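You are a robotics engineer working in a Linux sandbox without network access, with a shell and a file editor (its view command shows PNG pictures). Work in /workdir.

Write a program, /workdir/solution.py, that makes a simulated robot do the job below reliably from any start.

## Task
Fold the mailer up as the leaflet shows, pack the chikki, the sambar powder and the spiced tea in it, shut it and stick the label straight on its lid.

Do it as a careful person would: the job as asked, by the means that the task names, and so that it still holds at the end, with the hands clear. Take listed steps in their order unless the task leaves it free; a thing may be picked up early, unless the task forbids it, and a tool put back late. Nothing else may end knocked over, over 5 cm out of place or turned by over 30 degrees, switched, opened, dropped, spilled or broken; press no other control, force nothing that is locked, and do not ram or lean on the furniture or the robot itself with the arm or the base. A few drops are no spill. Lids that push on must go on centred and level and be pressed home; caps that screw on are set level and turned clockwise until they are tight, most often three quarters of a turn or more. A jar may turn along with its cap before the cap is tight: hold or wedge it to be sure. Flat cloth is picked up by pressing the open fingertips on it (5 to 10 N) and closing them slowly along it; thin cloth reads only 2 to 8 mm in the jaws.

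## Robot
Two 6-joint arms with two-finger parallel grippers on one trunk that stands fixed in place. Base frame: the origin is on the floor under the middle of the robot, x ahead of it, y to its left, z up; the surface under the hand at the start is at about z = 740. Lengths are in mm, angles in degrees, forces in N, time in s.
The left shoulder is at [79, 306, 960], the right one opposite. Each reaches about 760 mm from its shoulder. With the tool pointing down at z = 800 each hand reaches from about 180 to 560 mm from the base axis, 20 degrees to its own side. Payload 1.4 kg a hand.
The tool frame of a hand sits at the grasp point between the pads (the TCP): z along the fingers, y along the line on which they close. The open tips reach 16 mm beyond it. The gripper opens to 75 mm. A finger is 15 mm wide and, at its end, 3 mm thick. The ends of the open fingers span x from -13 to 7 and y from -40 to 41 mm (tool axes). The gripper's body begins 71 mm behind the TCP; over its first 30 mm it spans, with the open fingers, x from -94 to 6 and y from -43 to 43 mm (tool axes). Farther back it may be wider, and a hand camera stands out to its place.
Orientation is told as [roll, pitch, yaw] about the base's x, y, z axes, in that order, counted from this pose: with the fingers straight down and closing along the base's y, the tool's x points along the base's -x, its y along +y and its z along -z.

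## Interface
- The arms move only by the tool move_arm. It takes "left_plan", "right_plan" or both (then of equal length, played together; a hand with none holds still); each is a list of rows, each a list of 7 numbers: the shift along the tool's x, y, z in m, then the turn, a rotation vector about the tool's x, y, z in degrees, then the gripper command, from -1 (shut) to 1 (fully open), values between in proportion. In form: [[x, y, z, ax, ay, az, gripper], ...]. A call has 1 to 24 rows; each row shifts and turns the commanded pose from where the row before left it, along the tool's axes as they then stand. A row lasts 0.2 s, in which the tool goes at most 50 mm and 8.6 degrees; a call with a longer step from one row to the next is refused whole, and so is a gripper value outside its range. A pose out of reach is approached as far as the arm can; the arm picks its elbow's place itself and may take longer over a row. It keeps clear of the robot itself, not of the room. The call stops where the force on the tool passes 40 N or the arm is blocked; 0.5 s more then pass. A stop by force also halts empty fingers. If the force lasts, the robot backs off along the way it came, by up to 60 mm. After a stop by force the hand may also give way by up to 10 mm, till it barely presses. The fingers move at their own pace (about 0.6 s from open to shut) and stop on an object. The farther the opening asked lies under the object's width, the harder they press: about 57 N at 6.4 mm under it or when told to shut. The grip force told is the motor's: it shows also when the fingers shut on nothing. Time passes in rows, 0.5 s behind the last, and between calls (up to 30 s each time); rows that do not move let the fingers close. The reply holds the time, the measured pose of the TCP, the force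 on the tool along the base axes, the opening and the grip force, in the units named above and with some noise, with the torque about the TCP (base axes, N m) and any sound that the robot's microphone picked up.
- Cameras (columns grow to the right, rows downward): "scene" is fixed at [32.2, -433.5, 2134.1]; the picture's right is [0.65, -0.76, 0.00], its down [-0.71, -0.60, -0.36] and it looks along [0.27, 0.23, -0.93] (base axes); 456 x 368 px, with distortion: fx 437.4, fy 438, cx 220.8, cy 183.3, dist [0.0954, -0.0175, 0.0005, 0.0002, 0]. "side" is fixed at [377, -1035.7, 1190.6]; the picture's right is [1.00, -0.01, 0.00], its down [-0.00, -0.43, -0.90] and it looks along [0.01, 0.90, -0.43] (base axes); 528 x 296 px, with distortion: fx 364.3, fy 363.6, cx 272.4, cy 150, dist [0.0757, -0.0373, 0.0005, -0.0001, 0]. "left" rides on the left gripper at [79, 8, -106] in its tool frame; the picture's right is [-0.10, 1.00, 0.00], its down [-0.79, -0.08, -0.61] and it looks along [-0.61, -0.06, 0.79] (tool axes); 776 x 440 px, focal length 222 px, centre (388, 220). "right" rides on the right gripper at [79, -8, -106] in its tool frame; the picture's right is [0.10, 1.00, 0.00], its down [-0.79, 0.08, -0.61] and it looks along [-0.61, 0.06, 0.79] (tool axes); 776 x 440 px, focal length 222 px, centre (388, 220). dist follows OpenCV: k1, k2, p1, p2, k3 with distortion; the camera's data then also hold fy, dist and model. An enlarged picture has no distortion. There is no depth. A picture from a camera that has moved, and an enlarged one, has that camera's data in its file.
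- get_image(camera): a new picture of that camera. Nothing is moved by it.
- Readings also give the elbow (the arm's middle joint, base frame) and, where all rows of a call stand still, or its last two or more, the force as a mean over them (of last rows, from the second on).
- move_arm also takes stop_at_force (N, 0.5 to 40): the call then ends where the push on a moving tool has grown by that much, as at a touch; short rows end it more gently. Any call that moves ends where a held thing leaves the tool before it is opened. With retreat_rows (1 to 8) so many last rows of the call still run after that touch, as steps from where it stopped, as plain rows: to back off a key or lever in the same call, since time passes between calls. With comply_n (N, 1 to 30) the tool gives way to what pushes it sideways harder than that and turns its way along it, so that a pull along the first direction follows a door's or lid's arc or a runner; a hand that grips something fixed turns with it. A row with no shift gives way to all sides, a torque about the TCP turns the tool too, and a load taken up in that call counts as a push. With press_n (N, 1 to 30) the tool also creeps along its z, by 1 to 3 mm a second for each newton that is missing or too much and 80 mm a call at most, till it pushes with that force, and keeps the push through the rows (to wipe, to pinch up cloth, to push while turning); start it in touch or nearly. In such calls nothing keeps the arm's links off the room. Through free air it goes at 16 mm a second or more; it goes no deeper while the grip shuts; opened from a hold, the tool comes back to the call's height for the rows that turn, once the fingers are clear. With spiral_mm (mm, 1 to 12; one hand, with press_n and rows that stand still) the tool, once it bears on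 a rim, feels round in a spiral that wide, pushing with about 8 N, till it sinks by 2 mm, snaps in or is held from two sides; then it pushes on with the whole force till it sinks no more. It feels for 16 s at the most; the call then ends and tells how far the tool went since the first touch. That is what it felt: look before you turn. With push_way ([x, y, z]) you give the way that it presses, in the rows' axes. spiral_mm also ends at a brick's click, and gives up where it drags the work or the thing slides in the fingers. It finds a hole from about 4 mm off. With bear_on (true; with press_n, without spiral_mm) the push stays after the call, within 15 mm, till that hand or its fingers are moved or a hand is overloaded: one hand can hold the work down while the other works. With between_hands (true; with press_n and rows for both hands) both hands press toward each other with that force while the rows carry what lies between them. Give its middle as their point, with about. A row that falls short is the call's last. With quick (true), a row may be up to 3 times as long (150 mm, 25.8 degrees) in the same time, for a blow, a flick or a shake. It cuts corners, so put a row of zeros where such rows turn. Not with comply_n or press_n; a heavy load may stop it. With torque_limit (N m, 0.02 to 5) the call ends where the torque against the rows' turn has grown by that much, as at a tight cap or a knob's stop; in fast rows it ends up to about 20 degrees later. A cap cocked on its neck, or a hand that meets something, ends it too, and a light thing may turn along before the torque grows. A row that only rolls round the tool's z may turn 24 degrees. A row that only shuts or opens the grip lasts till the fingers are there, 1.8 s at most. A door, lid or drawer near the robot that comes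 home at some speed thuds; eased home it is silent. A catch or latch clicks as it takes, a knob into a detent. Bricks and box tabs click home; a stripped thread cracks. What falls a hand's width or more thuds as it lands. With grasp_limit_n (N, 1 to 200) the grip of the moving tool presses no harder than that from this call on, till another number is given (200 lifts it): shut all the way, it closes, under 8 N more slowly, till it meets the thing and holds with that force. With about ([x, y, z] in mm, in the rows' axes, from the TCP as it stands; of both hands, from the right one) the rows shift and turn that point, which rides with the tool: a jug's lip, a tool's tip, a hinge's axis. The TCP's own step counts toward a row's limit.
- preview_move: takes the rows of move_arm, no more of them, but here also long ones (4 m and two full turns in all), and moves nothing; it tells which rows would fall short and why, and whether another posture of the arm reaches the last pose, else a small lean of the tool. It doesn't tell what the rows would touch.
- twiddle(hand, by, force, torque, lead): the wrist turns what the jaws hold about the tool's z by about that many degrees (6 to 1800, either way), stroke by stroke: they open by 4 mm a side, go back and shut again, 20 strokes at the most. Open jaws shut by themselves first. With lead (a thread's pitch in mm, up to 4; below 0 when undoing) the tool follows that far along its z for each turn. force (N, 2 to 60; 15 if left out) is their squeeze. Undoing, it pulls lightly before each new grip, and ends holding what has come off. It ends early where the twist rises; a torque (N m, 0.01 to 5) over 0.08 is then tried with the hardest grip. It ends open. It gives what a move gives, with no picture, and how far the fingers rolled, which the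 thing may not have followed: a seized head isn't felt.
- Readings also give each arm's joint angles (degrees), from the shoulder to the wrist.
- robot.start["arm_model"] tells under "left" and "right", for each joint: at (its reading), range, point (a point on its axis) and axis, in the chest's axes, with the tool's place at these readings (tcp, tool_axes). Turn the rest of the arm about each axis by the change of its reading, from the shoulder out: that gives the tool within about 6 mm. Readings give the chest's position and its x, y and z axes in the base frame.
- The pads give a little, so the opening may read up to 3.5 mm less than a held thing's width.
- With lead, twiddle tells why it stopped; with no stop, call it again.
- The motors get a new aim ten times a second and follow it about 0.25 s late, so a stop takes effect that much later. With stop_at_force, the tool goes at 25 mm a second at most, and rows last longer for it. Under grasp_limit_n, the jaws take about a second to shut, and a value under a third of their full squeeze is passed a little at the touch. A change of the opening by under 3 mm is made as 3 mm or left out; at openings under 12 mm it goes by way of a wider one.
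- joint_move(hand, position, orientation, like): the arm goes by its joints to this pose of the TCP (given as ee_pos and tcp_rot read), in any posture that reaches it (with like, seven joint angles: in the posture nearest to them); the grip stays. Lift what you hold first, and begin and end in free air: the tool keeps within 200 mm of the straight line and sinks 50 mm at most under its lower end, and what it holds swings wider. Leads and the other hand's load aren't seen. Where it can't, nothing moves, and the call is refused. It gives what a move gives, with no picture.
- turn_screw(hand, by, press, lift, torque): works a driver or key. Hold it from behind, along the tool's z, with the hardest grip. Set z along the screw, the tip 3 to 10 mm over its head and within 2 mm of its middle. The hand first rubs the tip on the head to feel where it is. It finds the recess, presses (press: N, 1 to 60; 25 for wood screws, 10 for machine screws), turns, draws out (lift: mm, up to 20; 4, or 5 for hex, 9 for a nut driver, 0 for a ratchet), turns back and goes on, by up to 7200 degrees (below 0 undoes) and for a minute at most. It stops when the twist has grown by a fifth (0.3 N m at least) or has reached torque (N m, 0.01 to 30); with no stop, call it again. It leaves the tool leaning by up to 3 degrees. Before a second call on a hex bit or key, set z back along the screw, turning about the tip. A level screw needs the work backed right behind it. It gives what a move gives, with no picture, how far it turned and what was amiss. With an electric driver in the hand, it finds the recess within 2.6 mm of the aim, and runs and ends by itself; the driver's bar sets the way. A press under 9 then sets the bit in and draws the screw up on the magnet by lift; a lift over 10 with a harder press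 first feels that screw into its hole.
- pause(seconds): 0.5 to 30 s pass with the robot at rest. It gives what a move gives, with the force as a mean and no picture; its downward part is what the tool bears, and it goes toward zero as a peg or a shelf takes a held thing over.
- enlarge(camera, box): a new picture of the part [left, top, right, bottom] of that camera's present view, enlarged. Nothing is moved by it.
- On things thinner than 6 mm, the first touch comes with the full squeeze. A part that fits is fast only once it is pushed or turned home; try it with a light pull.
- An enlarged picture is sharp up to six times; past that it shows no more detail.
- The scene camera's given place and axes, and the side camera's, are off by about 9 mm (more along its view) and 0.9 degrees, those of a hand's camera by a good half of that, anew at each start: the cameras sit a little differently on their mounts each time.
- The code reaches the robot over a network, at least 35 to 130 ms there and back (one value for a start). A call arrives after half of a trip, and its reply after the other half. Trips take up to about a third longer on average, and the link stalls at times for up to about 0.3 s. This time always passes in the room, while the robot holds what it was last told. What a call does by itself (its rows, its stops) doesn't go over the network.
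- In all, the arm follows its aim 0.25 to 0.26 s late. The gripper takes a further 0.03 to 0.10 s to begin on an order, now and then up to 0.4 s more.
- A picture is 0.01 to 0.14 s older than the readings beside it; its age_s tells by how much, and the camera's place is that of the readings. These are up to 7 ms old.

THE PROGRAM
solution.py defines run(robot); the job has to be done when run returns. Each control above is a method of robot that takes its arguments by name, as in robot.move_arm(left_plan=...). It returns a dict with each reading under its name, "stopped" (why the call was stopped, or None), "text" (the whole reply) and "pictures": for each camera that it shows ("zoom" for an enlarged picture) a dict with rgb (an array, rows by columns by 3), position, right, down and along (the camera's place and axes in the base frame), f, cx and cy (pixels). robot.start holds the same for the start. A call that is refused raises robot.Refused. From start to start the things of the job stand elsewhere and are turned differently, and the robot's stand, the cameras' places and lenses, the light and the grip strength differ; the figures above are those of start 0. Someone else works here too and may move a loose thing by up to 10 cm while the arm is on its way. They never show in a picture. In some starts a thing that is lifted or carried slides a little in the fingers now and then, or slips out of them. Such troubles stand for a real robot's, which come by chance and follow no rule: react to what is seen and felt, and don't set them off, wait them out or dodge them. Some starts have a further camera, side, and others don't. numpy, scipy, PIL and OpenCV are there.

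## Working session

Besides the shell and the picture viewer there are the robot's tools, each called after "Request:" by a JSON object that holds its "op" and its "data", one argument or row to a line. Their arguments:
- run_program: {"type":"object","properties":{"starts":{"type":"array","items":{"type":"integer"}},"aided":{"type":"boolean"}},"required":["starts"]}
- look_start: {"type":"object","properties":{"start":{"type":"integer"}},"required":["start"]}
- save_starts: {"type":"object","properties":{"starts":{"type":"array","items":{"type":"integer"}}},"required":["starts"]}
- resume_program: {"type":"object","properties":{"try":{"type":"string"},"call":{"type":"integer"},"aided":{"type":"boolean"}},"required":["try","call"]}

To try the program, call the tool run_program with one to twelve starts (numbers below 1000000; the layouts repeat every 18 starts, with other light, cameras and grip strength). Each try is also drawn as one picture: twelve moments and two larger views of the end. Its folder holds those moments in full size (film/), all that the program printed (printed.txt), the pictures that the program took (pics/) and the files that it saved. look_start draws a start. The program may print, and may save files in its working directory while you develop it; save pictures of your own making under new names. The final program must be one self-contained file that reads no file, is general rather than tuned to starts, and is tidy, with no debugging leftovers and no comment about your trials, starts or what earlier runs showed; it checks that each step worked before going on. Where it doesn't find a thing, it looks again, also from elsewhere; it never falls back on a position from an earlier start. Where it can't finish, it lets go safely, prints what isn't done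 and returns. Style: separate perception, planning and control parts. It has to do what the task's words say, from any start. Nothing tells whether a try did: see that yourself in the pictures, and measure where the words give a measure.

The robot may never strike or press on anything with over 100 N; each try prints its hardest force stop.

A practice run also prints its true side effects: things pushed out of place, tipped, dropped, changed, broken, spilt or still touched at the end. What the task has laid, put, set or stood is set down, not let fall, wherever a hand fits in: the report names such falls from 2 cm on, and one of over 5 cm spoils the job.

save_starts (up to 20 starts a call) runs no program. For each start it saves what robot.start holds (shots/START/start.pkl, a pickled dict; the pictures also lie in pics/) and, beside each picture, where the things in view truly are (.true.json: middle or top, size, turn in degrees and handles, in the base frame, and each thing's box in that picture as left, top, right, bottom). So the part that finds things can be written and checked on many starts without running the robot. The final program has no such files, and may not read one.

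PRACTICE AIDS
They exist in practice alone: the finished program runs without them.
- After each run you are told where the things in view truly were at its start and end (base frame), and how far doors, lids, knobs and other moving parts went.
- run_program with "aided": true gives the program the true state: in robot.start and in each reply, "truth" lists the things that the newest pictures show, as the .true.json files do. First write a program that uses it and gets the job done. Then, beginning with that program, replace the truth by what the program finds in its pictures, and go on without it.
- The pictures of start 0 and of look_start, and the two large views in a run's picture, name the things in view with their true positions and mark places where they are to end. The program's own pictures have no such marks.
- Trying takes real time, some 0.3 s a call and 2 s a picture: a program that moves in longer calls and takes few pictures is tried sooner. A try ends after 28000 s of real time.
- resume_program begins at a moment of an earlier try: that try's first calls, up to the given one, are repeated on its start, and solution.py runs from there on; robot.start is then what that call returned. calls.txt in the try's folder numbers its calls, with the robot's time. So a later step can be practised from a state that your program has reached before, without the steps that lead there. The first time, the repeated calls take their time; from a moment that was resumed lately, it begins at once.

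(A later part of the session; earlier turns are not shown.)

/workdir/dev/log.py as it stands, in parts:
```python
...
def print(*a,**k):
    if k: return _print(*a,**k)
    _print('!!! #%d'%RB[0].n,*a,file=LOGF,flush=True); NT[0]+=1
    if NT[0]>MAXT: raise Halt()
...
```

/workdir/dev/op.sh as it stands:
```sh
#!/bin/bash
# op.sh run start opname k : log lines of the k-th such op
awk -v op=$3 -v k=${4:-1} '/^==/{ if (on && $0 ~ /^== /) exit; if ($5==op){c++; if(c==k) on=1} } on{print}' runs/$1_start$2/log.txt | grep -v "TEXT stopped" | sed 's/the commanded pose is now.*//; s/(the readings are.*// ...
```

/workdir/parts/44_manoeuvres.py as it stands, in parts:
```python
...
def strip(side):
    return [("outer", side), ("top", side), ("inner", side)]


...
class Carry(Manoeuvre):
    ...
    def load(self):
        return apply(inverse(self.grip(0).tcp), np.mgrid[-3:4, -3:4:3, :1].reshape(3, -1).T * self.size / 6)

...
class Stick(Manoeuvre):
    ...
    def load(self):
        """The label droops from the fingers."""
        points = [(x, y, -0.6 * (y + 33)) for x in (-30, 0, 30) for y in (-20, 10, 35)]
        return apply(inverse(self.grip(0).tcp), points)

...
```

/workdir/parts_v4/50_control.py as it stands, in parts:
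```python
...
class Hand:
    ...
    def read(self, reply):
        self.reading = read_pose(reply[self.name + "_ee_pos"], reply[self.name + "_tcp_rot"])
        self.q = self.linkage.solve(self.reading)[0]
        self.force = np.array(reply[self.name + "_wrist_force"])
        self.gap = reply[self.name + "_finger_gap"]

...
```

```bash
cd /workdir && sed -n 170,250p dev/ops.py | cut -c1-260; grep -n "def strip_shape" -A12 parts/44*; for k in 1 2 3 4; do dev/op.sh 083 2 roll_side $k; done | cut -c1-170
```

```text
        unhold(h)
    best=None; rots=M[:3,:3]@STANCES[STANCES[:,2,2]<-0.6]
    for x,y in spots:
        a=Aim((x,y,z+4),FINGERS_DOWN,0,(0,0,14)).into(M); e=9
        for i,an in enumerate(angles):
            q,ee=rate_stances(h.errors,a,rots,Room(M,{**ANG,**an},BLOCKS,swept if i==0 else None,touched),12); e=np.minimum(e,ee)
        v=np.minimum(e,1.5)-0.5*(1+rots[:,2,2])-0.1*(q[:,5]/100)**2
        if best is None or v.max()>best[0]: best=v.max(),(x,y),M[:3,:3].T@rots[v.argmax()]
    a=touching(Aim((*best[1],z),best[2],0),-EZ); P('steady',h.name[0],'%.2f'%best[0],best[1],desc(a.rotation))
    swing(h,a.moved(-a.rotation[:,2]*35))
    if z>10: look(h,'steady',quiet=True)
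    T=Track(h); T(a.moved((0,0,8))); T(a,a.but(push=(0,0,-N)),step=4,gain=0,tag='steady' if z>10 else None)
def strip(s,outer,rel,first=0): return {('outer',s):outer,('top',s):(rel-first)/2,('inner',s):(rel+first)/2}
def side_tool(s,lean,pitch,yaw=0): return rot(EZ*yaw)@rot(EY*s*lean)@rot(EX*pitch)@stance(-90)
def raise_side(h,s,hold=True):
    nm=('inner',s); names=[nm,('outer',s),('top',s),'table']; y=-s   # finger on tool side y*flip is the outer one
    def grip(ang,pitch,gap=0,out=0,y0=0):
        al=sum(ang.values()); Rt=side_tool(s,90-al,pitch)
        return Aim(apply(placed(nm,ang),(s*(217+out),y0,1.5)),Rt,gap,(0,0,16))
    def scoop(pitch,x,z=1,gap=30,lean=52):
        Rt=side_tool(s,lean,pitch); k=np.sign(Rt[0,1]*s); return Aim((s*x,0,z),Rt,gap,(0,k*(gap/2+3),16))
    way=[strip(s,12,28,14),strip(s,30,24,14),strip(s,60,20,14),strip(s,90,18,14)]
    def opts(pitch): return [(scoop(pitch,245,4),{},names,30),(scoop(pitch,220,4),{},names,30)]+[(grip(a,pitch,3),a,names,30) for a in way]
    pitch=best_of(h,{p:opts(p) for p in range(-20,25,5)},'raise',False)
    if hold: steady(other(h),[(-s*x,yy) for x in (10,40) for yy in (-15,15)],[o[0] for o in opts(pitch)[2:]]+[roll_aim(s,a,l,10) for a,l in ((150,25),(270,0))],angles=[{},strip(s,90,90)])
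    swing(h,scoop(pitch,255,40),keep=True); look(h,'scoop'); T=Track(h); T(scoop(pitch,245,10)); T(scoop(pitch,242,2),gain=0.6)
    T(scoop(pitch,228,1),scoop(pitch,218,2).but(push=(-s*1,0,0)),step=6,gain=0)
    a=grip(way[0],pitch); T(*[scoop(pitch,218,2).toward(a,t) for t in (.25,.5,.75,1,1,1)],gain=0,tag='shut')
    for a,b in zip(way,way[1:]):
        T(*[grip({k:a[k]+(b[k]-a[k])*t for k in a},pitch) for t in (.25,.5,.75,1)],gain=0.5,step=20)
    wait(3); show(h); end=strip(s,52,16,14)
    T(*[grip({k:b[k]+(end[k]-b[k])*t for k in a},pitch) for t in (.25,.5,.75,1)],gain=0,step=20)
    go(h,*[grip(end,pitch,25)]*3,grip(end,pitch,25,45),ok=True); expect({k:(v,7) for k,v in end.items()}); moved(2,1); look(h,'raised')
def roll_aim(s,alpha,lean,pitch,outer=90,d=42,gap=None,y0=-8,off=0):
    """the inner finger's tip on the inner wall at absolute angle alpha, the outer finger at the outer wall"""
    ang=strip(s,outer,alpha-outer); Fr=placed(('inner',s),ang); tip=apply(Fr,(s*(168.1+d),y0,-off)); Rt=side_tool(s,lean,pitch); k=-np.sign(Rt[0,1]*s)
    if gap is None:
        top=apply(placed(('outer',s),ang),(s*161.2,y0,0)); across=-k*Rt[:,1]
        gap=np.clip(max((top-tip)@across,(s*99.7-tip[0])/across[0])+np.interp(alpha,(170,200),(10,0)),0,70)
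    back=np.interp(alpha,(150,210),(3.5,0))
    return Aim(tip,Rt,gap,(0,k*(gap/2+back),16))
def roll_side(h,s):
    nm=('inner',s); names=[nm,('outer',s),('top',s)]; o0=ANG['outer',s]; a0=sum(ANG[k] for k in names)
    path=[(a0,38,o0,60),(110,35,70,60),(135,32,80,60),(160,27,87,60),(180,22,87,None),(200,14,87,None),(220,6,88,None),(240,0,89,None),(255,0,90,None),(270,0,90,None)]
    def opts(pitch): return [(roll_aim(s,a,l,pitch,o,gap=g),strip(s,o,a-o),names+[('front ear',s),('back ear',s)]*(a>170),80) for a,l,o,g in path]
    pitch=best_of(h,{p:opts(p) for p in range(-10,25,5)},'roll')
    first=lambda off:roll_aim(s,sum(ANG[k] for k in names),38,pitch,ANG['outer',s],gap=60,off=off,d=46)
    swing(h,first(25),keep=True); look(h,'roll'); T=Track(h); T(first(12))
    for a,l,o,g in path[1:]:
        x=roll_aim(s,a,l,pitch,o,gap=g,d=46); ang=strip(s,o,a-o); n=placed(nm,ang)[:3,2]; f=n*moment((a-o)/2,112)/46
        x=x.but(push=f*(np.interp(a,(180,220),(1,0)),1,1)-EX*s*np.interp(a,(135,180,220),(0,1.5,0))-EZ*np.interp(a,(180,240),(0,3)))
        T(x,gain=0.5 if a<200 else vec(0,0,0.5),tag=a if a>170 else None,step=10,ok=True); sound()
        if a in(240,): zoom('side',(s*60,0,40),50)
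    T(*[x.but(gap=0,place=apply(x.tcp,(0,0,16)),on=(0,0,16))]*4,gain=0,tag='pinch',ok=True); sound(); zoom('side',(s*60,0,40),50); wait(2)
    x=here(h).but(push=(0,0,0)); go(h,*[x.but(gap=30)]*4,tag='open',ok=True); go(h,x.but(gap=30).moved(-x.rotation[:,2]*75),tag='up'); expect({k:(90,4) for k in names}); moved(2,1); look(h,'rolled')
def sound():
    for l in m.reply['text'].split('\n'):
        if 'click' in l or 'sound' in l.lower() or 'hear' in l: P('   SOUND',l[:200])
def ear_hold(h,name,sweep,N=14):
    w=PANELS[name].parent; o=other(h); swept=np.array([balls(o,a) for a in sweep]); w0=ANG[w]; th=min(ANG[name],86)
    if h.aim.push.any(): unhold(h); m.resync(h)
    g=lambda psi,flip,wa,gap,out=0:ear_grip(name,psi,flip,{w:wa,name:th},gap,r=37,z=36,out=out)
    best=None
    for psi in range(-30,50,5):
        for flip in SIDES:
            e=[]
            for wa,gap,out in ((w0,22,30),(w0,22,0),(90,3,0)):
                a=g(psi,flip,wa,gap,out); d=Room(M,{**ANG,w:wa},BLOCKS,swept if wa==90 else None,[name]).eases(balls(h,a),100); d['reach']=h.margin(a.into(M))/14; e.append(min((v,str(k)) for k,v in d.items()))
            v=min(min(e)[0],1.3)-abs(psi)/200
            if best is None or v>best[0]: best=v,psi,flip,e
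    _,psi,flip,e=best; P('ear hold',psi,flip,[('%.2f'%v,k) for v,k in e])
    swing(h,g(psi,flip,w0,22,50)); look(h,'ear hold'); w0=ANG[w]; th=ANG[name]; T=Track(h); T(g(psi,flip,w0,22,30)); T(g(psi,flip,w0,22,0),gain=0.5,tag='at'); T(*[g(psi,flip,w0,0)]*4,gain=0,tag='shut')
    T(*[g(psi,flip,wa,0).but(push=(0,0,-n)) for wa,n in zip(np.linspace(w0,91,6),np.linspace(3,N,6))],gain=0,tag='upright'); expect({w:(90,2)})
def wall_aim(s,gap,dz=0,N=0,pitch=15,y=-12,lean=0): 
    Rt=side_tool(s,lean,pitch); return Aim(vec(s*94.8,y,40)-Rt[:,2]*dz,Rt,gap,(0,0,16),(0,0,-N))
def wall_hold(h,s,N=12,**k):
    swing(h,wall_aim(s,32,50,**k),keep=True); T=Track(h); T(wall_aim(s,32,32,**k)); T(wall_aim(s,32,0,**k),gain=0.5); T(*[wall_aim(s,0,**k)]*4,wall_aim(s,0,0,N,**k),gain=0,tag='wall held')
def let_go(h,gap=25,back=60):
    x=here(h).but(push=(0,0,0)); go(h,x,*[x.but(gap=gap)]*3,x.but(gap=gap).moved(-x.rotation[:,2]*back),ok=True)
def eases_of(h,aims,rm,working):
    q,mar=h.errors.reading_for(np.array([a.into(M).tcp for a in aims]))
256:def strip_shape(side, outer, rest, lead=0):
257-    """The angles of a side strip whose two further creases are bent by so much in all."""
258-    return dict(zip(strip(side), (outer, (rest - lead) / 2, (rest + lead) / 2)))
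259-
260-
261-class Scoop(Manoeuvre):
262-    """Raises an outer side wall: a finger slides under the started strip, and the jaws take it up by its end."""
263-
264-    WAY, END = [(12, 28), (30, 24), (60, 20), (90, 18)], (52, 16)  # the outer crease, and the two others together
265-
266-    def __init__(self, hand, angles):
267-        super().__init__(hand, angles)
268-        self.touched = strip(self.side) + ["table"]
== #283 t588 cpu78 roll_side R
 choose Roll R 1.30 5 
 #284 go L [-55.1 -21.6 44.4] e [-0.6 -2.7 0.3] trim [-0.5 -0.6 0.1] F [1.9 0. -1.5] g0.0 
 choose EarGrip L 1.00 (35,-1) 
 #286 look L True q0.78/334 d [-0.8 -0.6 0.8] E(342 16 -85) T(353 6 -86 t0) 
 #287 go L [-96.2 27.7 76.6] e [-1.7 -0.6 -1.4] trim [1.4 0.5 1.2] F [3.8 2.8 -1.] g22.0 
 #288 go L [-95.8 35.3 47.6] e [0.6 -2.1 -0.3] trim [1.1 1.5 1.3] F [0.6 1. 1.3] g22.0 
 #289 go L [-95.8 35.3 47.6] e [0.4 -1. -0.3] trim [1.1 1.5 1.3] F [-0.2 -1.4 -0.4] g2.2 be-=89
 #289 grip 2.2
 #290 go L [-95.8 20.4 36.] e [1.7 -3. -2.3] trim [1.1 1.5 1.3] F [3. 2. 9.6] g2.2 back=89
 #292 look R True q0.58/272 d [1.2 0.3 -0.7] E(342 17 -84) T(353 5 -86 t0) 
 #293 go R [179.4 -8. 86.7] e [-1.2 -1.5 -1.3] trim [0.9 1.2 1.1] F [1.3 5.1 -1.3] g59.8 
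 #294 go R [105.5 -8. 111.2] e [-1.1 0.7 1.8] trim [1.5 0.8 0.2] F [2.1 3.1 -1.8] g59.8 i+=20 t+=3 fe+=87 o+=79 be+=89
 #295 go R [75.7 -8. 103.6] e [0.8 1. 1.] trim [1.1 0.3 -0.3] F [1.5 -1.2 1.8] g59.8 i+=27 t+=7 fe+=90 o+=90
 #296 go R [55.1 -8. 87.3] e [2.6 -2. -2.3] trim [-0.2 1.3 0.8] F [4.6 -3.6 3.] g59.8 i+=43 t+=28
 #297 go R [50.8 -8. 70.9] e [0.8 -1.9 0.6] trim [-0.6 2.3 0.5] F [2.2 -2.2 3.1] g59.8 t+=47
 #298 go R [52.3 -8. 54.2] e [2.6 -0.8 -1.8] trim [-0.6 2.3 1.4] F [2.8 -5.2 3.2] g49.1 t+=70
 #299 go R [58.1 -8. 39.1] e [0.6 -0.8 -1.4] trim [-0.6 2.3 2.1] F [2. -2. 3.1] g42.2 i+=47 t+=84
 #300 go R [68.4 -8. 27.3] e [-0.5 -1. 1.4] trim [-0.6 2.3 1.4] F [1.7 -3.5 3.6] g31.9 i+=59 t+=90
 #301 go R [78. -8. 21.5] e [1. -0.3 6.3] trim [-0.6 2.3 -1.7] F [-1. 0.6 7.7] g20.9 i+=74
 #302 go R [89.8 -8. 18.6] e [-0.7 -0.6 9.8] trim [-0.6 2.3 -6.6] F [-1.4 1.8 10.2] g10.6 i+=109 t+=69
 #303 go R [94.8 -8. 18.6] e [-0.1 0.1 6.1] trim [-0.6 2.3 -6.6] F [0.9 -0.2 12.3] g8.6 i+=101 t+=79
 #303 grip 8.6
 #305 go R [94.8 -14.5 98.3] e [-3.6 2.1 -6.5] trim [-0.6 2.3 -6.6] F [0.7 0.7 -2.7] g30.6 be-=86
 #306 look R True q0.69/217 d [-2.9 -8. -1.2] E(345 16 -83) T(357 5 -84 t0) o+=89/90 t+=90/79 i+=90/101
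 -> E(345 16 -83) T(357 5 -84 t0) front=87/84 back=90/89 lid=-24/-24 fe+=86/90 be+=85/90 o+=89/90 t+=90/79 i+=90/101 fe-=84/85 be-=88/86 w-=12/12 t-=6/0 i-=13/17
== #327 t657 cpu84 roll_side L
 choose Roll L 0.73 15 
 #329 look L True q0.66/263 d [-0.3 0.7 -0.6] E(345 16 -82) T(357 8 -84 t0) t+=91/78 i+=91/102
 #330 go L [-179.1 -8. 86.9] e [2.6 3. 2.1] trim [-2.1 -2.4 -1.6] F [-0.7 2.4 -1.3] g59.6 o-=45 fe-=86
 #331 go L [-105.5 -8. 111.2] e [0.2 1. 0.5] trim [-2.2 -2.9 -1.9] F [-3.2 -0.8 -1.6] g59.6 o-=77 t-=3 fe-=87 i-=24
 #332 go L [-75.7 -8. 103.6] e [-0.3 1.3 -0.2] trim [-2. -3.5 -1.8] F [-2.4 -2.1 1.8] g59.6 be-=90 o-=90 t-=6 fe-=90 i-=31
 #333 go L [-55.1 -8. 87.3] e [-3.7 1. -2.1] trim [-0.1 -4. -0.8] F [-5.8 -2. 1.8] g59.4 t-=24 i-=48
 #334 go L [-50.8 -8. 70.9] e [3.1 0. 1.6] trim [-1.7 -4. -1.6] F [-3.7 -1.2 2.5] g59.6 t-=39 i-=51
 #335 go L [-52.3 -8. 54.2] e [-0.6 -0.6 -1.6] trim [-1.7 -4. -0.8] F [-1.1 0.9 3.8] g49.3 t-=57 i-=58
 #336 go L [-58.1 -8. 39.1] e [-0.8 -1.7 -2.] trim [-1.7 -4. 0.2] F [-1.5 0.3 3.1] g41.8 t-=73 i-=61
 #337 go L [-68.4 -8. 27.3] e [0.3 -2.9 -0.6] trim [-1.7 -4. 0.5] F [-1.1 0.1 2.5] g31.9 t-=83 i-=68
 #338 go L [-78. -8. 21.5] e [-1.6 -1.9 2.1] trim [-1.7 -4. -0.5] F [-0. -0.1 4.1] g21.6 t-=86 i-=79
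#339 STOP move_arm ['left_plan'] stopped in row 2 (left hand): the held thing left the tool; 
!!! #339 rolling a side wall: stopped in row 2 (left hand): the held thing left the tool; 
#340 TEXT heard: click, click
 #340 go L [-93.4 -27.6 110.2] e [-29. -0.8 -19.1] trim [-1.7 -4. -0.5] F [1.4 5.8 -12.3] g9.5 i+=99 t+=81 t-=67 i-=113
 #341 go R [93.2 -48.4 124.5] e [0.1 1.2 1.7] trim [-0.3 1.4 0.1] F [0.6 1.9 -2.1] g31.2 t-=71 i-=110
 park L
#342 STOP move_arm ['left_plan'] stopped in row 13 (left hand): the force on the tool passed its limit at 46 N 
 #343 go L [-195.5 43.8 240.1] e [-5.5 4.9 -0.9] trim [0. 0. 0.] F [-0.7 -1.6 -3.5] g43.1 w+=1 t-=44 front=88 fe-=86 i-=68
 park R
 #346 look L False q0.23/200 d [0. 0. 0.] E(345 16 -82) T(304 119 -98 t72) t+=91/80 i+=91/99 o-=46/52 t-=1/44 i-=16/68
 #347 look R False q0.09/141 d [0. 0. 0.] E(345 16 -82) T(304 119 -98 t72) t+=91/80 i+=91/99 o-=46/52 t-=1/44 i-=16/68
 #352 look L False q0.27/312 d [91. 8.8 -0.] E(327 106 -78) T(304 119 -98 t72) t+=91/80 i+=91/99 t-=1/44 i-=16/68
 #352 look R False q0.14/335 d [16.5 165.6 0.] E(291 130 -106) T(304 119 -98 t72) t+=91/80 i+=91/99 t-=1/44 i-=16/68
 recovered E(345 16 -82) T(304 119 -98 t72) front=87/88 back=85/87 lid=-26/-24 fe+=86/90 be+=85/90 o+=89/90 t+=91/80 i+=91/99 fe-=86/86 be-=86/85 w-=11/6 o-=46/52 t-=1/44
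== #352 t705 cpu99 roll_side L
 choose Roll L 0.78 15 
 choose WallGrip R 1.30 (15,-12) 
 #354 look R False q0.07/293 d [0. 0. 0.] E(345 16 -82) T(304 119 -98 t72) t+=91/80 i+=91/99 t-=1/44 i-=16/68
 #355 go R [94.8 -20.3 70.9] e [0.8 -2.9 -2.4] trim [-0.7 2.3 1.9] F [-0.2 0.3 1.2] g31.9 back=87 be-=85 w-=6 o-=52
 #356 go R [94.8 -12. 40.] e [-0.7 2.3 1.9] trim [-0.3 1.2 0.9] F [2.4 -3.3 0.] g31.9 
 #357 go R [94.8 -12. 40.] e [-0.6 -0.8 -0.2] trim [-0.3 1.2 0.9] F [0.8 0.7 0.1] g0.0 
!!! #357 rolling a side wall: the fingers shut on nothing
 #358 go R [94.8 -30.1 112.6] e [-1. 3.5 3.1] trim [-0.3 1.2 0.9] F [-2.1 2.5 0.1] g0.0 
 park L
 park R
 #361 look L False q0.37/232 d [0. 0. 0.] E(345 16 -82) T(304 119 -98 t72) t+=91/80 i+=91/99 o-=46/52 t-=1/44 i-=16/68
 #362 look R False q0.15/111 d [0. 0. 0.] E(345 16 -82) T(304 119 -98 t72) t+=91/80 i+=91/99 o-=46/52 t-=1/44 i-=16/68
 #366 look L False q0.28/291 d [85. 13.9 0.] E(327 100 -74) T(304 119 -98 t72) t+=91/80 i+=91/99 t-=1/44 i-=16/68
 #366 look R False q0.19/329 d [27.5 180.6 0.] E(291 130 -106) T(304 119 -98 t72) t+=91/80 i+=91/99 t-=1/44 i-=16/68
 recovered E(345 16 -82) T(304 119 -98 t72) front=87/88 back=85/87 lid=-26/-21 fe+=86/90 be+=85/90 o+=89/90 t+=91/80 i+=91/99 fe-=86/86 be-=86/85 w-=11/6 o-=46/52 t-=1/44
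== #366 t741 cpu114 roll_side L
 choose Roll L 0.78 15 
 choose WallGrip R 1.30 (15,-12) 
 #368 look R False q0.12/293 d [0. 0. 0.] E(345 16 -82) T(304 119 -98 t72) t+=91/80 i+=91/99 t-=1/44 i-=16/68
 #369 go R [94.8 -20.3 70.9] e [-0.2 -2.5 -1.8] trim [0.2 2. 1.4] F [1.1 -1.9 0.5] g31.9 lid=-21
 #370 go R [94.8 -12. 40.] e [0.5 0.3 -1.1] trim [-0.1 1.8 2.] F [0.2 0.5 0.8] g31.9 
 #371 go R [94.8 -12. 40.] e [1. -1. -1.6] trim [-0.1 1.8 2.] F [-0.4 -0.1 1.1] g0.0 
!!! #371 rolling a side wall: the fingers shut on nothing
 #372 go R [94.8 -30.1 112.6] e [0.7 2.8 0.9] trim [-0.1 1.8 2.] F [1.2 -0.3 -1.3] g0.0 
 park L
 park R
 #375 look L True q0.40/211 d [-4.7 -94.4 0.1] E(322 11 -95) T(304 119 -98 t72) back=117/87 t+=91/80 i+=90/99 w-=21/6 o-=74/52 t-=57/44 i-=64/68
 #376 look R False q0.01/75 d [0. 0. 0.] E(322 11 -95) T(304 119 -98 t72) back=117/87 t+=91/80 i+=90/99 w-=21/6 o-=74/52 t-=57/44 i-=64/68
 #380 look L False q0.17/212 d [187.6 32.3 0.] E(340 191 -135) T(304 119 -98 t72) back=117/87 t+=91/80 i+=90/99 w-=21/6 o-=74/52 t-=57/44
 #380 look R False q0.14/257 d [-97.4 -361.1 0.] E(346 65 -59) T(304 119 -98 t72) back=117/87 t+=91/80 i+=90/99 w-=21/6 o-=74/52 t-=57/44
 recovered E(322 11 -95) T(304 119 -98 t72) front=91/88 back=117/87 lid=-16/-21 fe+=86/90 be+=85/90 o+=89/90 t+=91/80 i+=90/99 fe-=90/86 be-=86/85 w-=21/6 o-=74/52 t-=57/
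!!! #380 Failed: rolling a side wall. Not done: fold the side walls; pack the cartons; shut the lid; stick the label straight on the lid.
 park L
 park R
END #382 t788 cpu129 E(322 11 -95) T(304 119 -98 t72) front=91/88 back=117/87 lid=-16/-21 fe+=86/90 be+=85/90 o+=89/90 t+=91/80 i+=90/99 fe-=90/86 be-=86/85 w-=21/6 o-=74
```

```bash
cd /workdir && dev/op.sh 087 13 roll_side 1 | tail -16; dev/op.sh 087 13 roll_side 2 | tail -18;  dev/op.sh 087 10 raise_side 1; ls runs/087_start10/film runs/087_start10/pics | head -30; ls runs | grep -n "_start10" | tr '\n' ' '
```

```text
 #288 look R True q0.63/303 d [-1.7 -12.7 -0.1] E(417 16 -86) T(413 26 -85 t0) 
 #290 look R True q0.62/310 d [-0.8 -0.5 -0.5] E(417 15 -86) T(413 26 -85 t0) 
 #291 go R [190. -8. 75.] e [1.6 0. -0.2] trim [-1.3 -0. 0.2] F [0.5 1.7 -1.] g60.2 o+=38
 #292 go R [105.5 -8. 111.2] e [-1.6 -2.1 -1.] trim [-0.5 1. 0.7] F [2. -0. -2.6] g60.2 fe+=88 i+=20 t+=2 o+=80 be+=89
 #293 go R [75.7 -8. 103.6] e [0.7 -0.9 -0.9] trim [-0.8 1.5 1.1] F [1.4 -1.4 0.7] g60.2 fe+=90 i+=29 t+=8 o+=90
 #294 go R [55.1 -8. 87.3] e [5.7 -1.6 -2.2] trim [-3.7 2.3 2.3] F [3.2 -0.8 2.8] g60.2 i+=43 t+=30
 #295 go R [50.8 -8. 70.9] e [-2.4 -0.6 1.] trim [-2.5 2.6 1.7] F [1.8 1.4 1.4] g60.2 i+=41 t+=50
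 #296 go R [52.3 -8. 54.2] e [1.6 -1.1 -3.5] trim [-2.5 2.6 3.5] F [1.9 -1.7 2.1] g49.1 i+=44 t+=73
 #297 go R [58.1 -8. 39.1] e [0.3 -1.6 -1.1] trim [-2.5 2.6 4.] F [-0.1 1.9 2.6] g41.6 t+=89
 #298 go R [68.4 -8. 27.3] e [-0.6 -2. 0.1] trim [-2.5 2.6 4.] F [0.2 -0.4 3.7] g32.7 i+=58 t+=92
 #299 go R [78. -8. 21.5] e [0.7 -1.8 2.4] trim [-2.5 2.6 2.8] F [-0.1 0.2 8.8] g23.5 i+=69
 #300 go R [89.8 -8. 18.6] e [-2.5 -2.4 6.] trim [-2.5 2.6 -0.3] F [1.2 0.3 11.5] g13.8 i+=101 t+=72
 #301 go R [94.8 -8. 18.6] e [0. -2.5 5.6] trim [-2.5 2.6 -0.3] F [0.3 -0.3 12.4] g8.6 i+=112 t+=68
 #303 go R [94.8 -35.4 98.8] e [-1.2 2.3 0.9] trim [-2.5 2.6 -0.3] F [-1.6 3.1 -1.6] g30.5 fe+=85 i+=64 t+=49 o+=51 be-=72
 #304 look R True q0.61/287 d [1.9 6. -0.] E(414 15 -88) T(409 28 -87 t0) be+=72/90 o+=51/51 t+=48/49 i+=69/64
 -> E(414 15 -88) T(409 28 -87 t0) front=87/85 back=91/90 lid=-28/-29 fe+=86/85 be+=72/90 w+=8/10 o+=51/51 t+=48/49 i+=69/64 fe-=84/84 be-=73/72 i-=18/15
== #304 t582 cpu55 roll_side R
 choose Roll R 1.23 20 
 #306 look R True q0.62/277 d [1.6 1.6 -0.5] E(414 16 -88) T(410 28 -87 t0) be+=72/88
 #307 go R [95.3 -8. 82.] e [1.3 -1.4 -0.8] trim [-1. 1.1 0.6] F [0.4 -0.3 0.6] g59.7 
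 #308 go R [81.9 -8. 73.4] e [1. -0.1 0.7] trim [-1.5 1.2 0.3] F [0.4 -1. -1.] g50.5 o+=58
 #309 go R [70.2 -8. 69.7] e [1. 0.7 -0.5] trim [-2. 0.9 0.6] F [2.9 -4.1 -0.4] g50.8 o+=67
 #310 go R [59.3 -8. 64.1] e [2.5 0.5 -0.5] trim [-3.3 0.6 0.9] F [2.9 -2.3 -0.2] g50.5 fe+=87 t+=52 o+=75
 #311 go R [49.4 -8. 56.8] e [2.9 -0.2 -0.] trim [-4.7 0.7 0.9] F [2.3 -0.8 0.2] g53.7 i+=66 o+=80
 #312 go R [58.1 -8. 39.1] e [1.9 -1.1 -0.9] trim [-4.7 0.7 1.3] F [3.2 -2.4 3.3] g42.1 fe+=89 i+=92 t+=45 o+=85
 #313 go R [68.4 -8. 27.3] e [-0.1 -1.5 -2.2] trim [-4.7 0.7 2.5] F [1.8 -0.7 1.8] g32.4 i+=110 o+=88
 #314 go R [78. -8. 21.5] e [1.2 -3.6 -4.7] trim [-4.7 0.7 4.8] F [-0.7 1.3 2.3] g21.3 i+=112 t+=55
 #315 go R [89.8 -8. 18.6] e [0.9 -4.1 -3.1] trim [-4.7 0.7 6.4] F [-0.9 2. 1.5] g9.2 i+=119 t+=60 o+=90
 #316 go R [94.8 -8. 18.6] e [0.5 -4.8 -2.7] trim [-4.7 0.7 6.4] F [-0.8 0.8 0.9] g8.4 
 #318 go R [94.7 -35.4 98.8] e [-4.6 0.5 7.3] trim [-4.7 0.7 6.4] F [-0.5 2.1 -2.2] g30.2 fe+=85 i+=69 t+=47 o+=52
 #319 look R True q0.65/262 d [1.3 1.6 0.2] E(413 16 -89) T(408 29 -88 t0) be+=72/90 o+=51/51 t+=49/47 i+=67/69
 -> E(413 16 -89) T(408 29 -88 t0) front=87/85 back=92/90 lid=-29/-29 fe+=85/85 be+=72/90 w+=8/10 o+=51/51 t+=49/47 i+=67/69 fe-=83/84 be-=73/74 i-=18/15
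== #216 t426 cpu56 raise_side R
 choose Scoop R 1.06 15 
 #217 go R [147.6 -43.6 47.1] e [-1.1 4.6 -0.9] trim [-0.6 1.4 0.6] F [-1.1 -2. -1.] g0.0 
 choose Press L 1.06 ([-10. -15. 3.],t36>180,c-134) 
 #219 go L [-10. -15. 11.] e [-1.6 -0.4 -0.3] trim [1.3 0.3 0.3] F [-0.8 -2.2 1.8] g0.0 
 #220 go L [-10. -15. 3.] e [-1.8 1.7 -2.1] trim [1.3 0.3 0.3] F [-0.5 -1.3 17.8] g0.0 
 #222 look R True q0.75/335 d [-1. -0.6 -0.6] E(377 7 -89) T(375 12 -89 t0) 
 #223 go R [245. 0. 12.] e [-0.3 -2.1 -2.7] trim [0.2 1.6 2.1] F [0.7 -1.4 1.9] g30.1 
 #224 go R [240. 0. 6.] e [-0.2 -0.3 -0.3] trim [0.3 1.8 2.3] F [0.2 1.2 0.1] g30.1 
 #225 go R [218. 0. 6.] e [-2.3 -0.5 2.4] trim [0.3 1.8 2.3] F [1.3 0.6 -1.7] g30.1 i+=16
 #226 go R [204.6 -0. 41.3] e [1.3 -0.1 -0.1] trim [0.3 1.8 2.3] F [0.8 0.4 -2.8] g7.3 t+=4 i+=22 o+=8
 #227 go R [203.8 0. 48.3] e [-0.3 -0.3 0.2] trim [0.3 1.8 2.3] F [-1.6 0.8 -1.9] g1.8 o+=12
 #227 grip 1.8
 #228 go R [187.2 0. 76.5] e [0.7 0.6 -1.7] trim [-0. 1.5 3.2] F [-2.1 -0.9 -6.2] g1.8 o+=27
 #229 go R [141.3 0. 110.4] e [2.6 2. -1.6] trim [-1.3 0.5 4.] F [0.5 0.3 -2.7] g1.8 i+=21 o+=56
 #230 go R [82.8 0. 117.9] e [5.4 0.8 0.7] trim [-4. 0.1 3.6] F [5.2 -3. -3.5] g1.8 fe+=88 o+=85 be+=87
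 #232 go R [159.5 0. 102.] e [-0.4 1.8 2.] trim [-4. 0.1 3.6] F [-0.9 5.9 -0.3] g1.8 fe+=84 t+=0 i+=15 o+=53 be+=70
 #233 go R [176.3 0. 143.7] e [-4.5 1.4 6.4] trim [-4. 0.1 3.6] F [-0.4 -0.1 -1.6] g24.8 o+=45
 #234 look R True q0.80/345 d [-1. -1.4 0.1] E(377 7 -89) T(376 11 -88 t0) 
 -> E(377 7 -89) T(376 11 -88 t0) front=85/82 back=58/58 lid=-25/-22 flap=-7/-8 fe+=85/84 be+=72/70 o+=44/45 i+=14/16 fe-=85/84 be-=73/70 w-=10/10 i-=18/17
runs/087_start10/film:
00_0s.png
01_28s.png
02_55s.png
03_79s.png
04_108s.png
05_135s.png
06_179s.png
07_227s.png
08_301s.png
09_375s.png
10_469s.png
11_566s.png

runs/087_start10/pics:
000_left.json
000_left.png
000_right.json
000_right.png
000_scene.json
000_scene.png
000_side.json
000_side.png
003_left.json
003_left.png
004_right.json
004_right.png
008_left.json
008_left.png
009_right.json
4:005_start10 5:006_start10 6:007_start10 7:008_start10 8:009_start10 9:010_start10 10:011_start10 11:012_start10 12:013_start10 13:014_start10 14:015_start10 15:016_start10 16:017_start10 17:018_start10 18:019_start10 19:020_start10 20:021_start10 21:022_start10 22:023_start10 23:024_start10 24:025_start10 25:026_start10 26:027_start10 27:028_start10 28:029_start10 29:030_start10 30:031_start10 31:032_start10 32:033_start10 33:034_start10 34:035_start10 35:036_start10 36:037_start10 37:038_start10 38:039_start10 39:040_start10 40:041_start10 41:042_start10 43:043_start10 44:044_start10 45:045_start10 46:046_start10 47:047_start10 48:048_start10 49:049_start10 50:050_start10 51:051_start10 52:052_start10 53:053_start10 54:054_start10 55:055_start10 56:056_start10 57:057_start10 58:058_start10 59:059_start10 60:060_start10 61:061_start10 62:062_start10 63:063_start10 64:064_start10 65:065_start10 66:066_start10 67:067_start10 68:068_start10 69:069_start10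 70:070_start10 71:071_start10 72:072_start10 73:073_start10 74:074_start10 75:075_start10 76:076_start10 77:077_start10 78:078_start10 79:079_start10 80:080_start10 117:084_start10 133:087_start10 
```

```bash
cd /workdir && cat > dev/rolls.py <<'E'
import sys,glob,re,pickle
for run in sys.argv[1:]:
  for d in sorted(glob.glob(f'runs/{run}_start*')):
    L=open(d+'/log.txt').read().split('\n== ')
    try: D=pickle.load(open(d+'/data.pkl','rb'))
    except Exception: continue
    for b in L:
        if 'roll_side' not in b.split('\n')[0]: continue
        sd='+' if b.split('\n')[0].strip()[-1]=='R' else '-'
        looks=[int(x) for x in re.findall(r'#(\d+) look %s'%b.split('\n')[0].strip()[-1],b)]
        ts=[int(x) for l in b.split('\n') if ' go ' in l for x in re.findall(r' t\%s=(-?\d+)'%sd,l)]
        an=[e['ang'] for e in D if looks and e['n'] in (looks[0],looks[-1])]
        print(d[5:],sd,'tops',ts,' '.join('[b%.1f f%.1f o%.0f t%.0f i%.0f]'%(a['back'],a['front'],*[a.get((k,1 if sd=='+' else -1),0) for k in('outer','top','inner')]) for a in an))
        if run<'087' or 1: pass
E
python3 dev/rolls.py 083 086 087 2>&1 | awk '{k=$1; c[k]++; if(c[k]<=1 || $1 ~ /083_start2/) print}' | cut -c1-170
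```

```text
083_start1 + tops [3, 8, 31, 49, 67, 72, 64, 60] [b91.2 f83.2 o44 t-0 i15] [b86.1 f83.0 o90 t64 i115]
083_start12 + tops [3, 8, 26, 47, 70, 77, 83, 81, 68] [b86.5 f83.0 o43 t-0 i15] [b79.0 f81.9 o50 t42 i65] [b79.0 f81.9 o50 t42 i65]
083_start2 + tops [3, 7, 28, 47, 70, 84, 90, 69, 79] [b88.9 f83.5 o46 t-0 i15] [b89.0 f84.1 o90 t79 i101]
083_start2 - tops [3, 6, 24, 39, 57, 73, 83, 86, 67, 71, 44] [b83.4 f84.3 o45 t0 i18] [b87.2 f87.5 o52 t44 i68] [b87.2 f87.5 o52 t44 i68]
083_start2 - tops [] [b87.2 f87.5 o52 t44 i68] [b87.2 f87.5 o52 t44 i68] [b87.2 f87.5 o52 t44 i68]
083_start2 - tops [] [b87.2 f87.5 o52 t44 i68] [b87.2 f87.5 o52 t44 i68] [b87.2 f87.5 o52 t44 i68]
083_start4 + tops [3, 7, 25, 48, 64, 68, 70, 72, 68, 38] [b90.9 f82.3 o41 t0 i15] [b90.9 f82.3 o51 t38 i65]
086_start0 + tops [3, 7, 27, 47, 65, 68, 71, 69, 38] [b90.5 f82.7 o40 t-0 i15] [b90.5 f82.7 o51 t38 i66]
086_start1 + tops [3, 8, 31, 48, 70, 83, 88, 48] [b90.7 f83.3 o40 t-0 i15] [b72.3 f84.1 o50 t48 i40]
086_start15 + tops [3, 7, 28, 47, 60, 50, 53, 58, 61, 64, 35] [b90.7 f83.4 o39 t0 i16] [b90.7 f84.0 o51 t35 i69]
086_start16 + tops [2, 6, 29, 47, 59, 53, 55, 30] [b87.6 f82.3 o40 t-0 i16] [b62.7 f82.8 o47 t30 i59]
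086_start2 + tops [2, 8, 31, 50, 69, 76, 85, 88, 48] [b87.2 f82.9 o46 t-0 i15] [b67.5 f84.3 o50 t48 i41]
086_start3 + tops [2, 7, 28, 48, 67, 84, 90, 51] [b90.4 f83.8 o46 t0 i16] [b62.6 f84.7 o51 t51 i37]
086_start4 + tops [2, 7, 29, 46, 56, 52, 43, 41, 26] [b91.5 f76.5 o39 t0 i16] [b67.7 f77.0 o51 t26 i59]
086_start7 + tops [2, 7, 28, 46, 58, 41, 31, 42, 28] [b91.4 f80.0 o39 t0 i15] [b60.9 f80.3 o50 t28 i67]
086_start8 + tops [2, 7, 28, 45, 64, 38, 55, 60, 32] [b90.9 f83.8 o39 t-0 i15] [b90.9 f83.8 o51 t32 i70]
086_start9 + tops [3, 7, 27, 44, 53, 47, 52, 57, 60, 34] [b87.6 f80.6 o38 t-0 i16] [b87.6 f80.6 o51 t34 i70]
087_start0 + tops [3, 9, 31, 49, 58, 60, 33] [b91.4 f83.3 o38 t0 i16] [b91.4 f83.3 o51 t33 i69]
087_start10 + tops [3, 9, 35, 51, 57, 59, 33] [b91.3 f82.1 o36 t0 i16] [b91.4 f82.1 o51 t33 i70]
087_start12 + tops [3, 9, 35, 52, 70, 80, 69, 44] [b90.9 f81.6 o40 t0 i13] [b91.0 f81.6 o51 t44 i65]
087_start13 + tops [2, 8, 30, 50, 73, 89, 92, 72, 68, 49] [b90.4 f84.6 o38 t-0 i16] [b90.4 f84.6 o51 t49 i64]
087_start14 + tops [8, 33, 54, 73, 78, 69, 42] [b91.0 f83.3 o40 t1 i16] [b91.0 f83.3 o51 t42 i64]
087_start2 + tops [2, 8, 33, 50, 66, 36] [b91.1 f83.9 o39 t-0 i16] [b91.1 f83.9 o51 t36 i67]
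087_start4 + tops [3, 8, 32, 49, 61, 65, 68, 38] [b91.1 f82.0 o39 t1 i17] [b91.2 f82.0 o51 t38 i65]
087_start5 + tops [3, 7, 31, 47, 65, 36] [b91.1 f83.0 o37 t0 i17] [b91.1 f83.0 o51 t36 i67]
087_start6 + tops [2, 8, 31, 52, 60, 64, 36] [b91.6 f86.5 o37 t0 i14] [b91.7 f86.5 o51 t36 i67]
087_start7 + tops [3, 8, 33, 50, 64, 73, 70, 38] [b90.9 f80.9 o40 t-0 i16] [b90.9 f80.9 o51 t38 i64]
087_start9 + tops [3, 9, 31, 50, 61, 63, 64, 35] [b91.3 f84.7 o39 t0 i16] [b91.3 f84.7 o51 t35 i68]
```

```bash
cd /workdir && sed -n '/^class EarGrip/,/^class Scoop/p' parts/44*; sed -n '/^class PushOver/,/^class /p' parts/44*; dev/op.sh 087 10 fold_front 1 | tail -18; grep -l "roll_side\|pinch" runs/0[4-7]*_start10/printed.txt | head -20
```

```text
class EarGrip(Manoeuvre):
    """Pinches a folded ear, by which its wall can be set upright."""

    working = 100

    def __init__(self, hand, angles, name):
        super().__init__(hand, angles)
        self.name, self.wall, self.touched = name, PANELS[name].parent, [name]

    def variants(self):
        return itertools.product(range(-30, 50, 5), SIDES)

    def cost(self):
        return abs(self.variant[0]) / 200

    def aim(self, gap, out=0, changes=()):
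        """The fingers point down along the ear, slanting toward its crease."""
        (slant, flip, *_), (side, end) = self.variant, np.sign(PANELS[self.name].crease[:2])
        spot, way = (side * (133 + max(slant, 0) / 8), end * 94.5), heading((-side * sind(slant), -end * cosd(slant)))
        return pinch(self.name, spot, way, flip, {**self.angles, **dict(changes)}, gap, out)

    def stages(self):
        upright = {self.wall: 90}
        return [(self.aim(22, 30), {}), (self.aim(22), {}), (self.aim(3, 0, upright), upright)]


class WallGrip(Manoeuvre):
    """Pinches a finished side wall from above, to hold the box or to drag it."""

    working = 40

    def __init__(self, hand, angles):
        super().__init__(hand, angles)
        self.touched = walls(self.side)

    def variants(self):
        return itertools.product((15, 5, 25, -5), (-12, -25))

    def cost(self):
        return abs(self.variant[0] - 15) / 100 + abs(self.variant[1] + 12) / 200

    def aim(self, gap, out=0):
        pitch, y = self.variant
        rotation = stance(-90, 0, pitch)
        return Aim(vec(self.side * WALL_X, y, 40) - rotation[:, 2] * out, rotation, gap)

    def stages(self):
        return [(self.aim(32, 32), {}), (self.aim(32), {})]


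# ============================================================================
# Planning: the manoeuvres that fold the walls
# ============================================================================

class Lever(Manoeuvre):
    """Starts a flat panel: one fingertip pins its crease, the other squeezes its edge, and the hand tips over."""

    touched = ["table"] + NAMES
    # how far from the mailer's middle line, the panel's width there, how far to tip, the pull toward the crease, seconds held
    PLANS = {"inner": ((0,), 61.4, 40, 6, 2), "front": ((50, 78), 62.3, 38, 7, 2), "back": ((112,), 61, 45, 7, 4)}

    def __init__(self, hand, angles, name):
        super().__init__(hand, angles)
        self.name, self.panel = name, PANELS[name]
        self.spots, width, self.top, self.pull, self.hold = self.PLANS.get(name) or self.PLANS[name[0]]
        self.inset, self.span = 1 if name == "back" else 2, width - 3
        self.rest = -2.4  # the tilt with one fingertip on the card and the other barely on the table

    def variants(self):
        return itertools.product(SIDES, self.spots, (0, -15, 15))

    def cost(self):
        return abs(self.variant[2]) / 30 + (self.variant[1] - self.spots[0]) / 200

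    def aim(self, tilt, width, gap, force=0, up=0, pinning=1.0, pull=0):
        """width: between the fingertips; pinning: the share of the force that is shifted to the one on the crease."""
        panel, (flip, spot, lean) = self.panel, self.variant
        upright = rot(panel.out * lean) @ tool_axes(-EZ, -panel.out * flip)
        corner = -7.5 * np.sign(upright[2, 0]) * bool(lean)
        pin = panel.crease + EX * self.side * spot + panel.out * self.inset + EZ * (CARD / 2 + up)
        pin += panel.axis * (upright[:, 0] @ panel.axis) * corner
        aim = Aim(pin, rot(panel.axis * (tilt + self.rest)) @ upright, gap, (corner, flip * width / 2, 16),
                  -EZ * force - panel.out * pull)
        return aim.on_point((corner, flip * width / 2 * pinning, 16))

    def stages(self):
        return [(self.aim(tilt, self.span, self.span), {self.name: tilt}) for tilt in (0, self.top)]


class PushOver(Manoeuvre):
    """Folds the started front wall: a finger's pad drives its edge, then the fingertip its face."""

    touched, working = ("table", "front"), 70
    WIDTH, TOP = 62.3, 145

    def variants(self):
        return itertools.product((30, 20, 40), (10, 15))

    def cost(self):
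        return abs(self.variant[0] - 30) / 50 + (self.variant[1] - 10) / 25

    def aim(self, angle, over, drive=0, load=1.0, out=0, up=0):
        """over: how far the fingertip reaches past the edge; drive: the push along the panel."""
        panel, rotation = PANELS["front"], stance(0, *self.variant)
        bent, pointing = panel.bend(angle), rotation[:, 2]
        outward, normal, slant = bent[:3, :3] @ panel.out, bent[:3, 2], unit(pointing * (0, 1, 1))
        edge = apply(bent, panel.crease + EX * 15 + panel.out * self.WIDTH - EZ * CARD / 2)
        if slant @ normal < 0:
            tip, lever = edge + pointing * over / (pointing @ slant), self.WIDTH
        else:
            tip, lever = edge - outward * over, self.WIDTH - over
        gap = np.interp(angle, (45, 100), (75, 25))
        push = normal * load * moment(max(angle, 11), 190) / lever - outward * drive
        aim = Aim(tip + panel.out * out + EZ * up, rotation, gap, (5, -np.sign(rotation[1, 1]) * gap / 2, 16), push)
        return aim.into(placed("base", self.angles))

    def stages(self):
        return [(self.aim(angle, over), {"front": angle}) for angle, over in ((14, 15), (70, 16), (self.TOP, 18))]


class LiftBack(Manoeuvre):
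    """Folds the back wall by the lid, which is pinched at its wing."""

    working, FOLD = 100, 35
    # for each of three grips the back, lid and wing angles that it leads through
    LIFTS = [[(45, -10, 35), (76, -20, 35)], [(82, -21, 35), (108, -30, 35)],
             [(100, -32, 30), (122, -44, 30), (138, -51, 30)]]
    END = (82, -27, 0)

    def __init__(self, hand, angles):
        super().__init__(hand, angles)
        self.wing = "wing", self.side
        self.touched = [self.wing, "lid"]
        self.lifts = [lift for lift in self.LIFTS if spring_back(lift[-1][0]) > angles["back"] + 5] or self.LIFTS[-1:]

    def variants(self):
        """The fingers' slant on the wing in each lift; the wrist needs more of it as the wall comes up."""
        return itertools.product(*[(0, -10, 10), (10, 20), (32, 24, 38)][-len(self.lifts):])

    def cost(self):
        return (abs(self.variant[0]) + abs(self.variant[-1] - 32)) / 100

    def shape(self, back, lid, wing):
        return {"back": back, "lid": lid, self.wing: wing}

    def aim(self, shape, slant, gap=0, load=1.0, out=0):
        side, angles = self.side, self.shape(*shape)
        aim = pinch(self.wing, (side * 105, 170), 90 + side * (90 + slant), side, angles, gap, out)
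        _, along, normal = placed("back", angles)[:3, :3].T
        across = (moment(shape[0], 190) - moment(shape[1], 174)) / 62.7 + 0.4
        return aim.but(push=load * (across * normal - 4 * along))

    def ready(self, out=0):
        """The open fingers round the wing as it lies."""
        lid, slant = placed("lid", self.angles)[:3, :3], self.variant[0]
        aim = self.aim((self.angles["back"], self.angles["lid"], self.FOLD), slant, 32, 0)
        return aim.moved(lid @ vec(self.side * cosd(slant) * out, sind(slant) * out,
                                   (self.angles[self.wing] - self.FOLD) / 5.5))

    def stages(self):
        moments = [(lift[end], slant) for slant, lift in zip(self.variant, self.lifts) for end in (0, -1)]
        return [(self.ready(48), {})] + [(self.aim(shape, slant, 3), self.shape(*shape))
                                         for shape, slant in moments + [(self.END, self.variant[-1])]]


class EarFold(EarGrip):
    """Folds an ear in, pinched by its faces, as far as the hand has room to."""

    def variants(self):
        return itertools.product(range(-10, 66, 5), SIDES, (144, 122))

    def cost(self):
        return (144 - self.variant[2]) / 60

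    def start(self):
        """The angle that the shutting fingers turn the ear to; the more they slant, the nearer the wing is."""
        return max(self.angles[self.name], 0) + 12 + max(self.variant[0], 0) / 4

    def ready(self, gap, out=0):
        ahead = {self.name: self.start()}
        return self.aim(gap, out, ahead).moved(self.aim(0).place - self.aim(0, 0, ahead).place)

    def shape(self, angle):
        return {self.name: angle, self.wall: min(self.angles[self.wall], 84)}

    def stages(self):
        shapes = [self.shape(angle) for angle in (45, 65, 85, 105, 122, 133, 144)
                  if self.start() < angle <= self.variant[2]]
        return [(self.ready(26, out), {}) for out in (35, 0)] + [(self.aim(3, 0, each), each) for each in shapes]


def strip_shape(side, outer, rest, lead=0):
    """The angles of a side strip whose two further creases are bent by so much in all."""
    return dict(zip(strip(side), (outer, (rest - lead) / 2, (rest + lead) / 2)))


class Scoop(Manoeuvre):
class PushOver(Manoeuvre):
    """Folds the started front wall: a finger's pad drives its edge, then the fingertip its face."""

    touched, working = ("table", "front"), 70
    WIDTH, TOP = 62.3, 145

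    def variants(self):
        return itertools.product((30, 20, 40), (10, 15))

    def cost(self):
        return abs(self.variant[0] - 30) / 50 + (self.variant[1] - 10) / 25

    def aim(self, angle, over, drive=0, load=1.0, out=0, up=0):
        """over: how far the fingertip reaches past the edge; drive: the push along the panel."""
        panel, rotation = PANELS["front"], stance(0, *self.variant)
        bent, pointing = panel.bend(angle), rotation[:, 2]
        outward, normal, slant = bent[:3, :3] @ panel.out, bent[:3, 2], unit(pointing * (0, 1, 1))
        edge = apply(bent, panel.crease + EX * 15 + panel.out * self.WIDTH - EZ * CARD / 2)
        if slant @ normal < 0:
            tip, lever = edge + pointing * over / (pointing @ slant), self.WIDTH
        else:
            tip, lever = edge - outward * over, self.WIDTH - over
        gap = np.interp(angle, (45, 100), (75, 25))
        push = normal * load * moment(max(angle, 11), 190) / lever - outward * drive
        aim = Aim(tip + panel.out * out + EZ * up, rotation, gap, (5, -np.sign(rotation[1, 1]) * gap / 2, 16), push)
        return aim.into(placed("base", self.angles))

    def stages(self):
        return [(self.aim(angle, over), {"front": angle}) for angle, over in ((14, 15), (70, 16), (self.TOP, 18))]


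class LiftBack(Manoeuvre):
 #67 go L [-50. 85. 3.] e [-4.7 -0.8 -2.5] trim [-0.5 0.3 0.3] F [0.1 0.8 19.3] g74.9 
 #69 look R True q0.86/172 d [0.2 -0.5 0.2] E(385 9 -81) T(384 12 -80 t0) 
 #70 go R [5.8 -128.8 11.2] e [3.8 -2.2 -2.8] trim [-3. 1.7 2.2] F [-0.5 -0.3 0.6] g73.1 
 #71 go R [5.8 -128.9 1.2] e [0.1 0.6 0.6] trim [-3. 1.7 2.2] F [0.8 -0.5 3.7] g73.1 
 #72 go R [5.8 -116.9 1.2] e [1.1 3.8 3.3] trim [-3. 1.7 2.2] F [-0.8 -3.3 1.9] g73.5 front=18
 #73 go R [5.8 -110.9 16.5] e [0.5 1.8 -0.9] trim [-3.3 0.7 2.8] F [1.4 -3.4 -2.] g73.5 front=28
 #74 go R [5.8 -97.3 33.4] e [1. -4.9 -2.] trim [-3.9 3.6 3.9] F [0. -2.2 -4.6] g71.0 front=35 back=3
 #75 go R [5.2 -78.6 43.5] e [2. -7.6 0.1] trim [-5.1 8.1 3.9] F [-1.7 -2.3 0.4] g52.5 front=56
 #76 go R [15. -60.3 46.4] e [-8.5 14.4 5.5] trim [-0. -0.5 0.6] F [1.6 -8.9 -0.6] g34.6 front=98
 #77 go R [15. -46.5 44.6] e [-7.2 11.5 3.8] trim [4.3 -7.4 -1.7] F [-0.6 -7.8 0.6] g26.6 front=113
 #78 go R [15. -36.6 40.3] e [-4.6 7.4 1.7] trim [7.1 -11.8 -2.7] F [-0.2 -8.4 1.2] g26.2 front=124 back=0
 #79 go R [15. -29.7 35.4] e [-1.3 7.4 1.8] trim [7.9 -16. -3.8] F [0.8 -6.4 4.1] g26.2 front=134
 #80 go R [15. -23.4 28.5] e [-0.9 2.8 6.2] trim [8.4 -16. -7.5] F [-2.3 -1.3 5.8] g26.2 fe+=-5 front=138 fe-=-5
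 #81 go R [15. -23.4 28.5] e [-1. 3.9 4.4] trim [9. -16. -10.2] F [-0.3 -2.3 8.6] g26.2 fe+=-10 front=140 fe-=-10
 #83 go R [15. -60.3 46.4] e [0.1 -1.3 -1.1] trim [0. 0. 0.] F [-0.2 0.6 0.4] g34.3 fe+=-1 front=86 fe-=-1
 #84 go R [4.6 -67.7 95.5] e [1.6 2.5 1.9] trim [0. 0. 0.] F [2.7 -4.1 0.1] g43.0 front=83
 #85 look R True q0.91/152 d [-1. -1.7 0.1] E(386 8 -81) T(385 11 -80 t0) front=81/83
 -> E(386 8 -81) T(385 11 -80 t0) front=81/83 fe+=-4/-1 i+=12/14 fe-=-4/-1 i-=16/17
```

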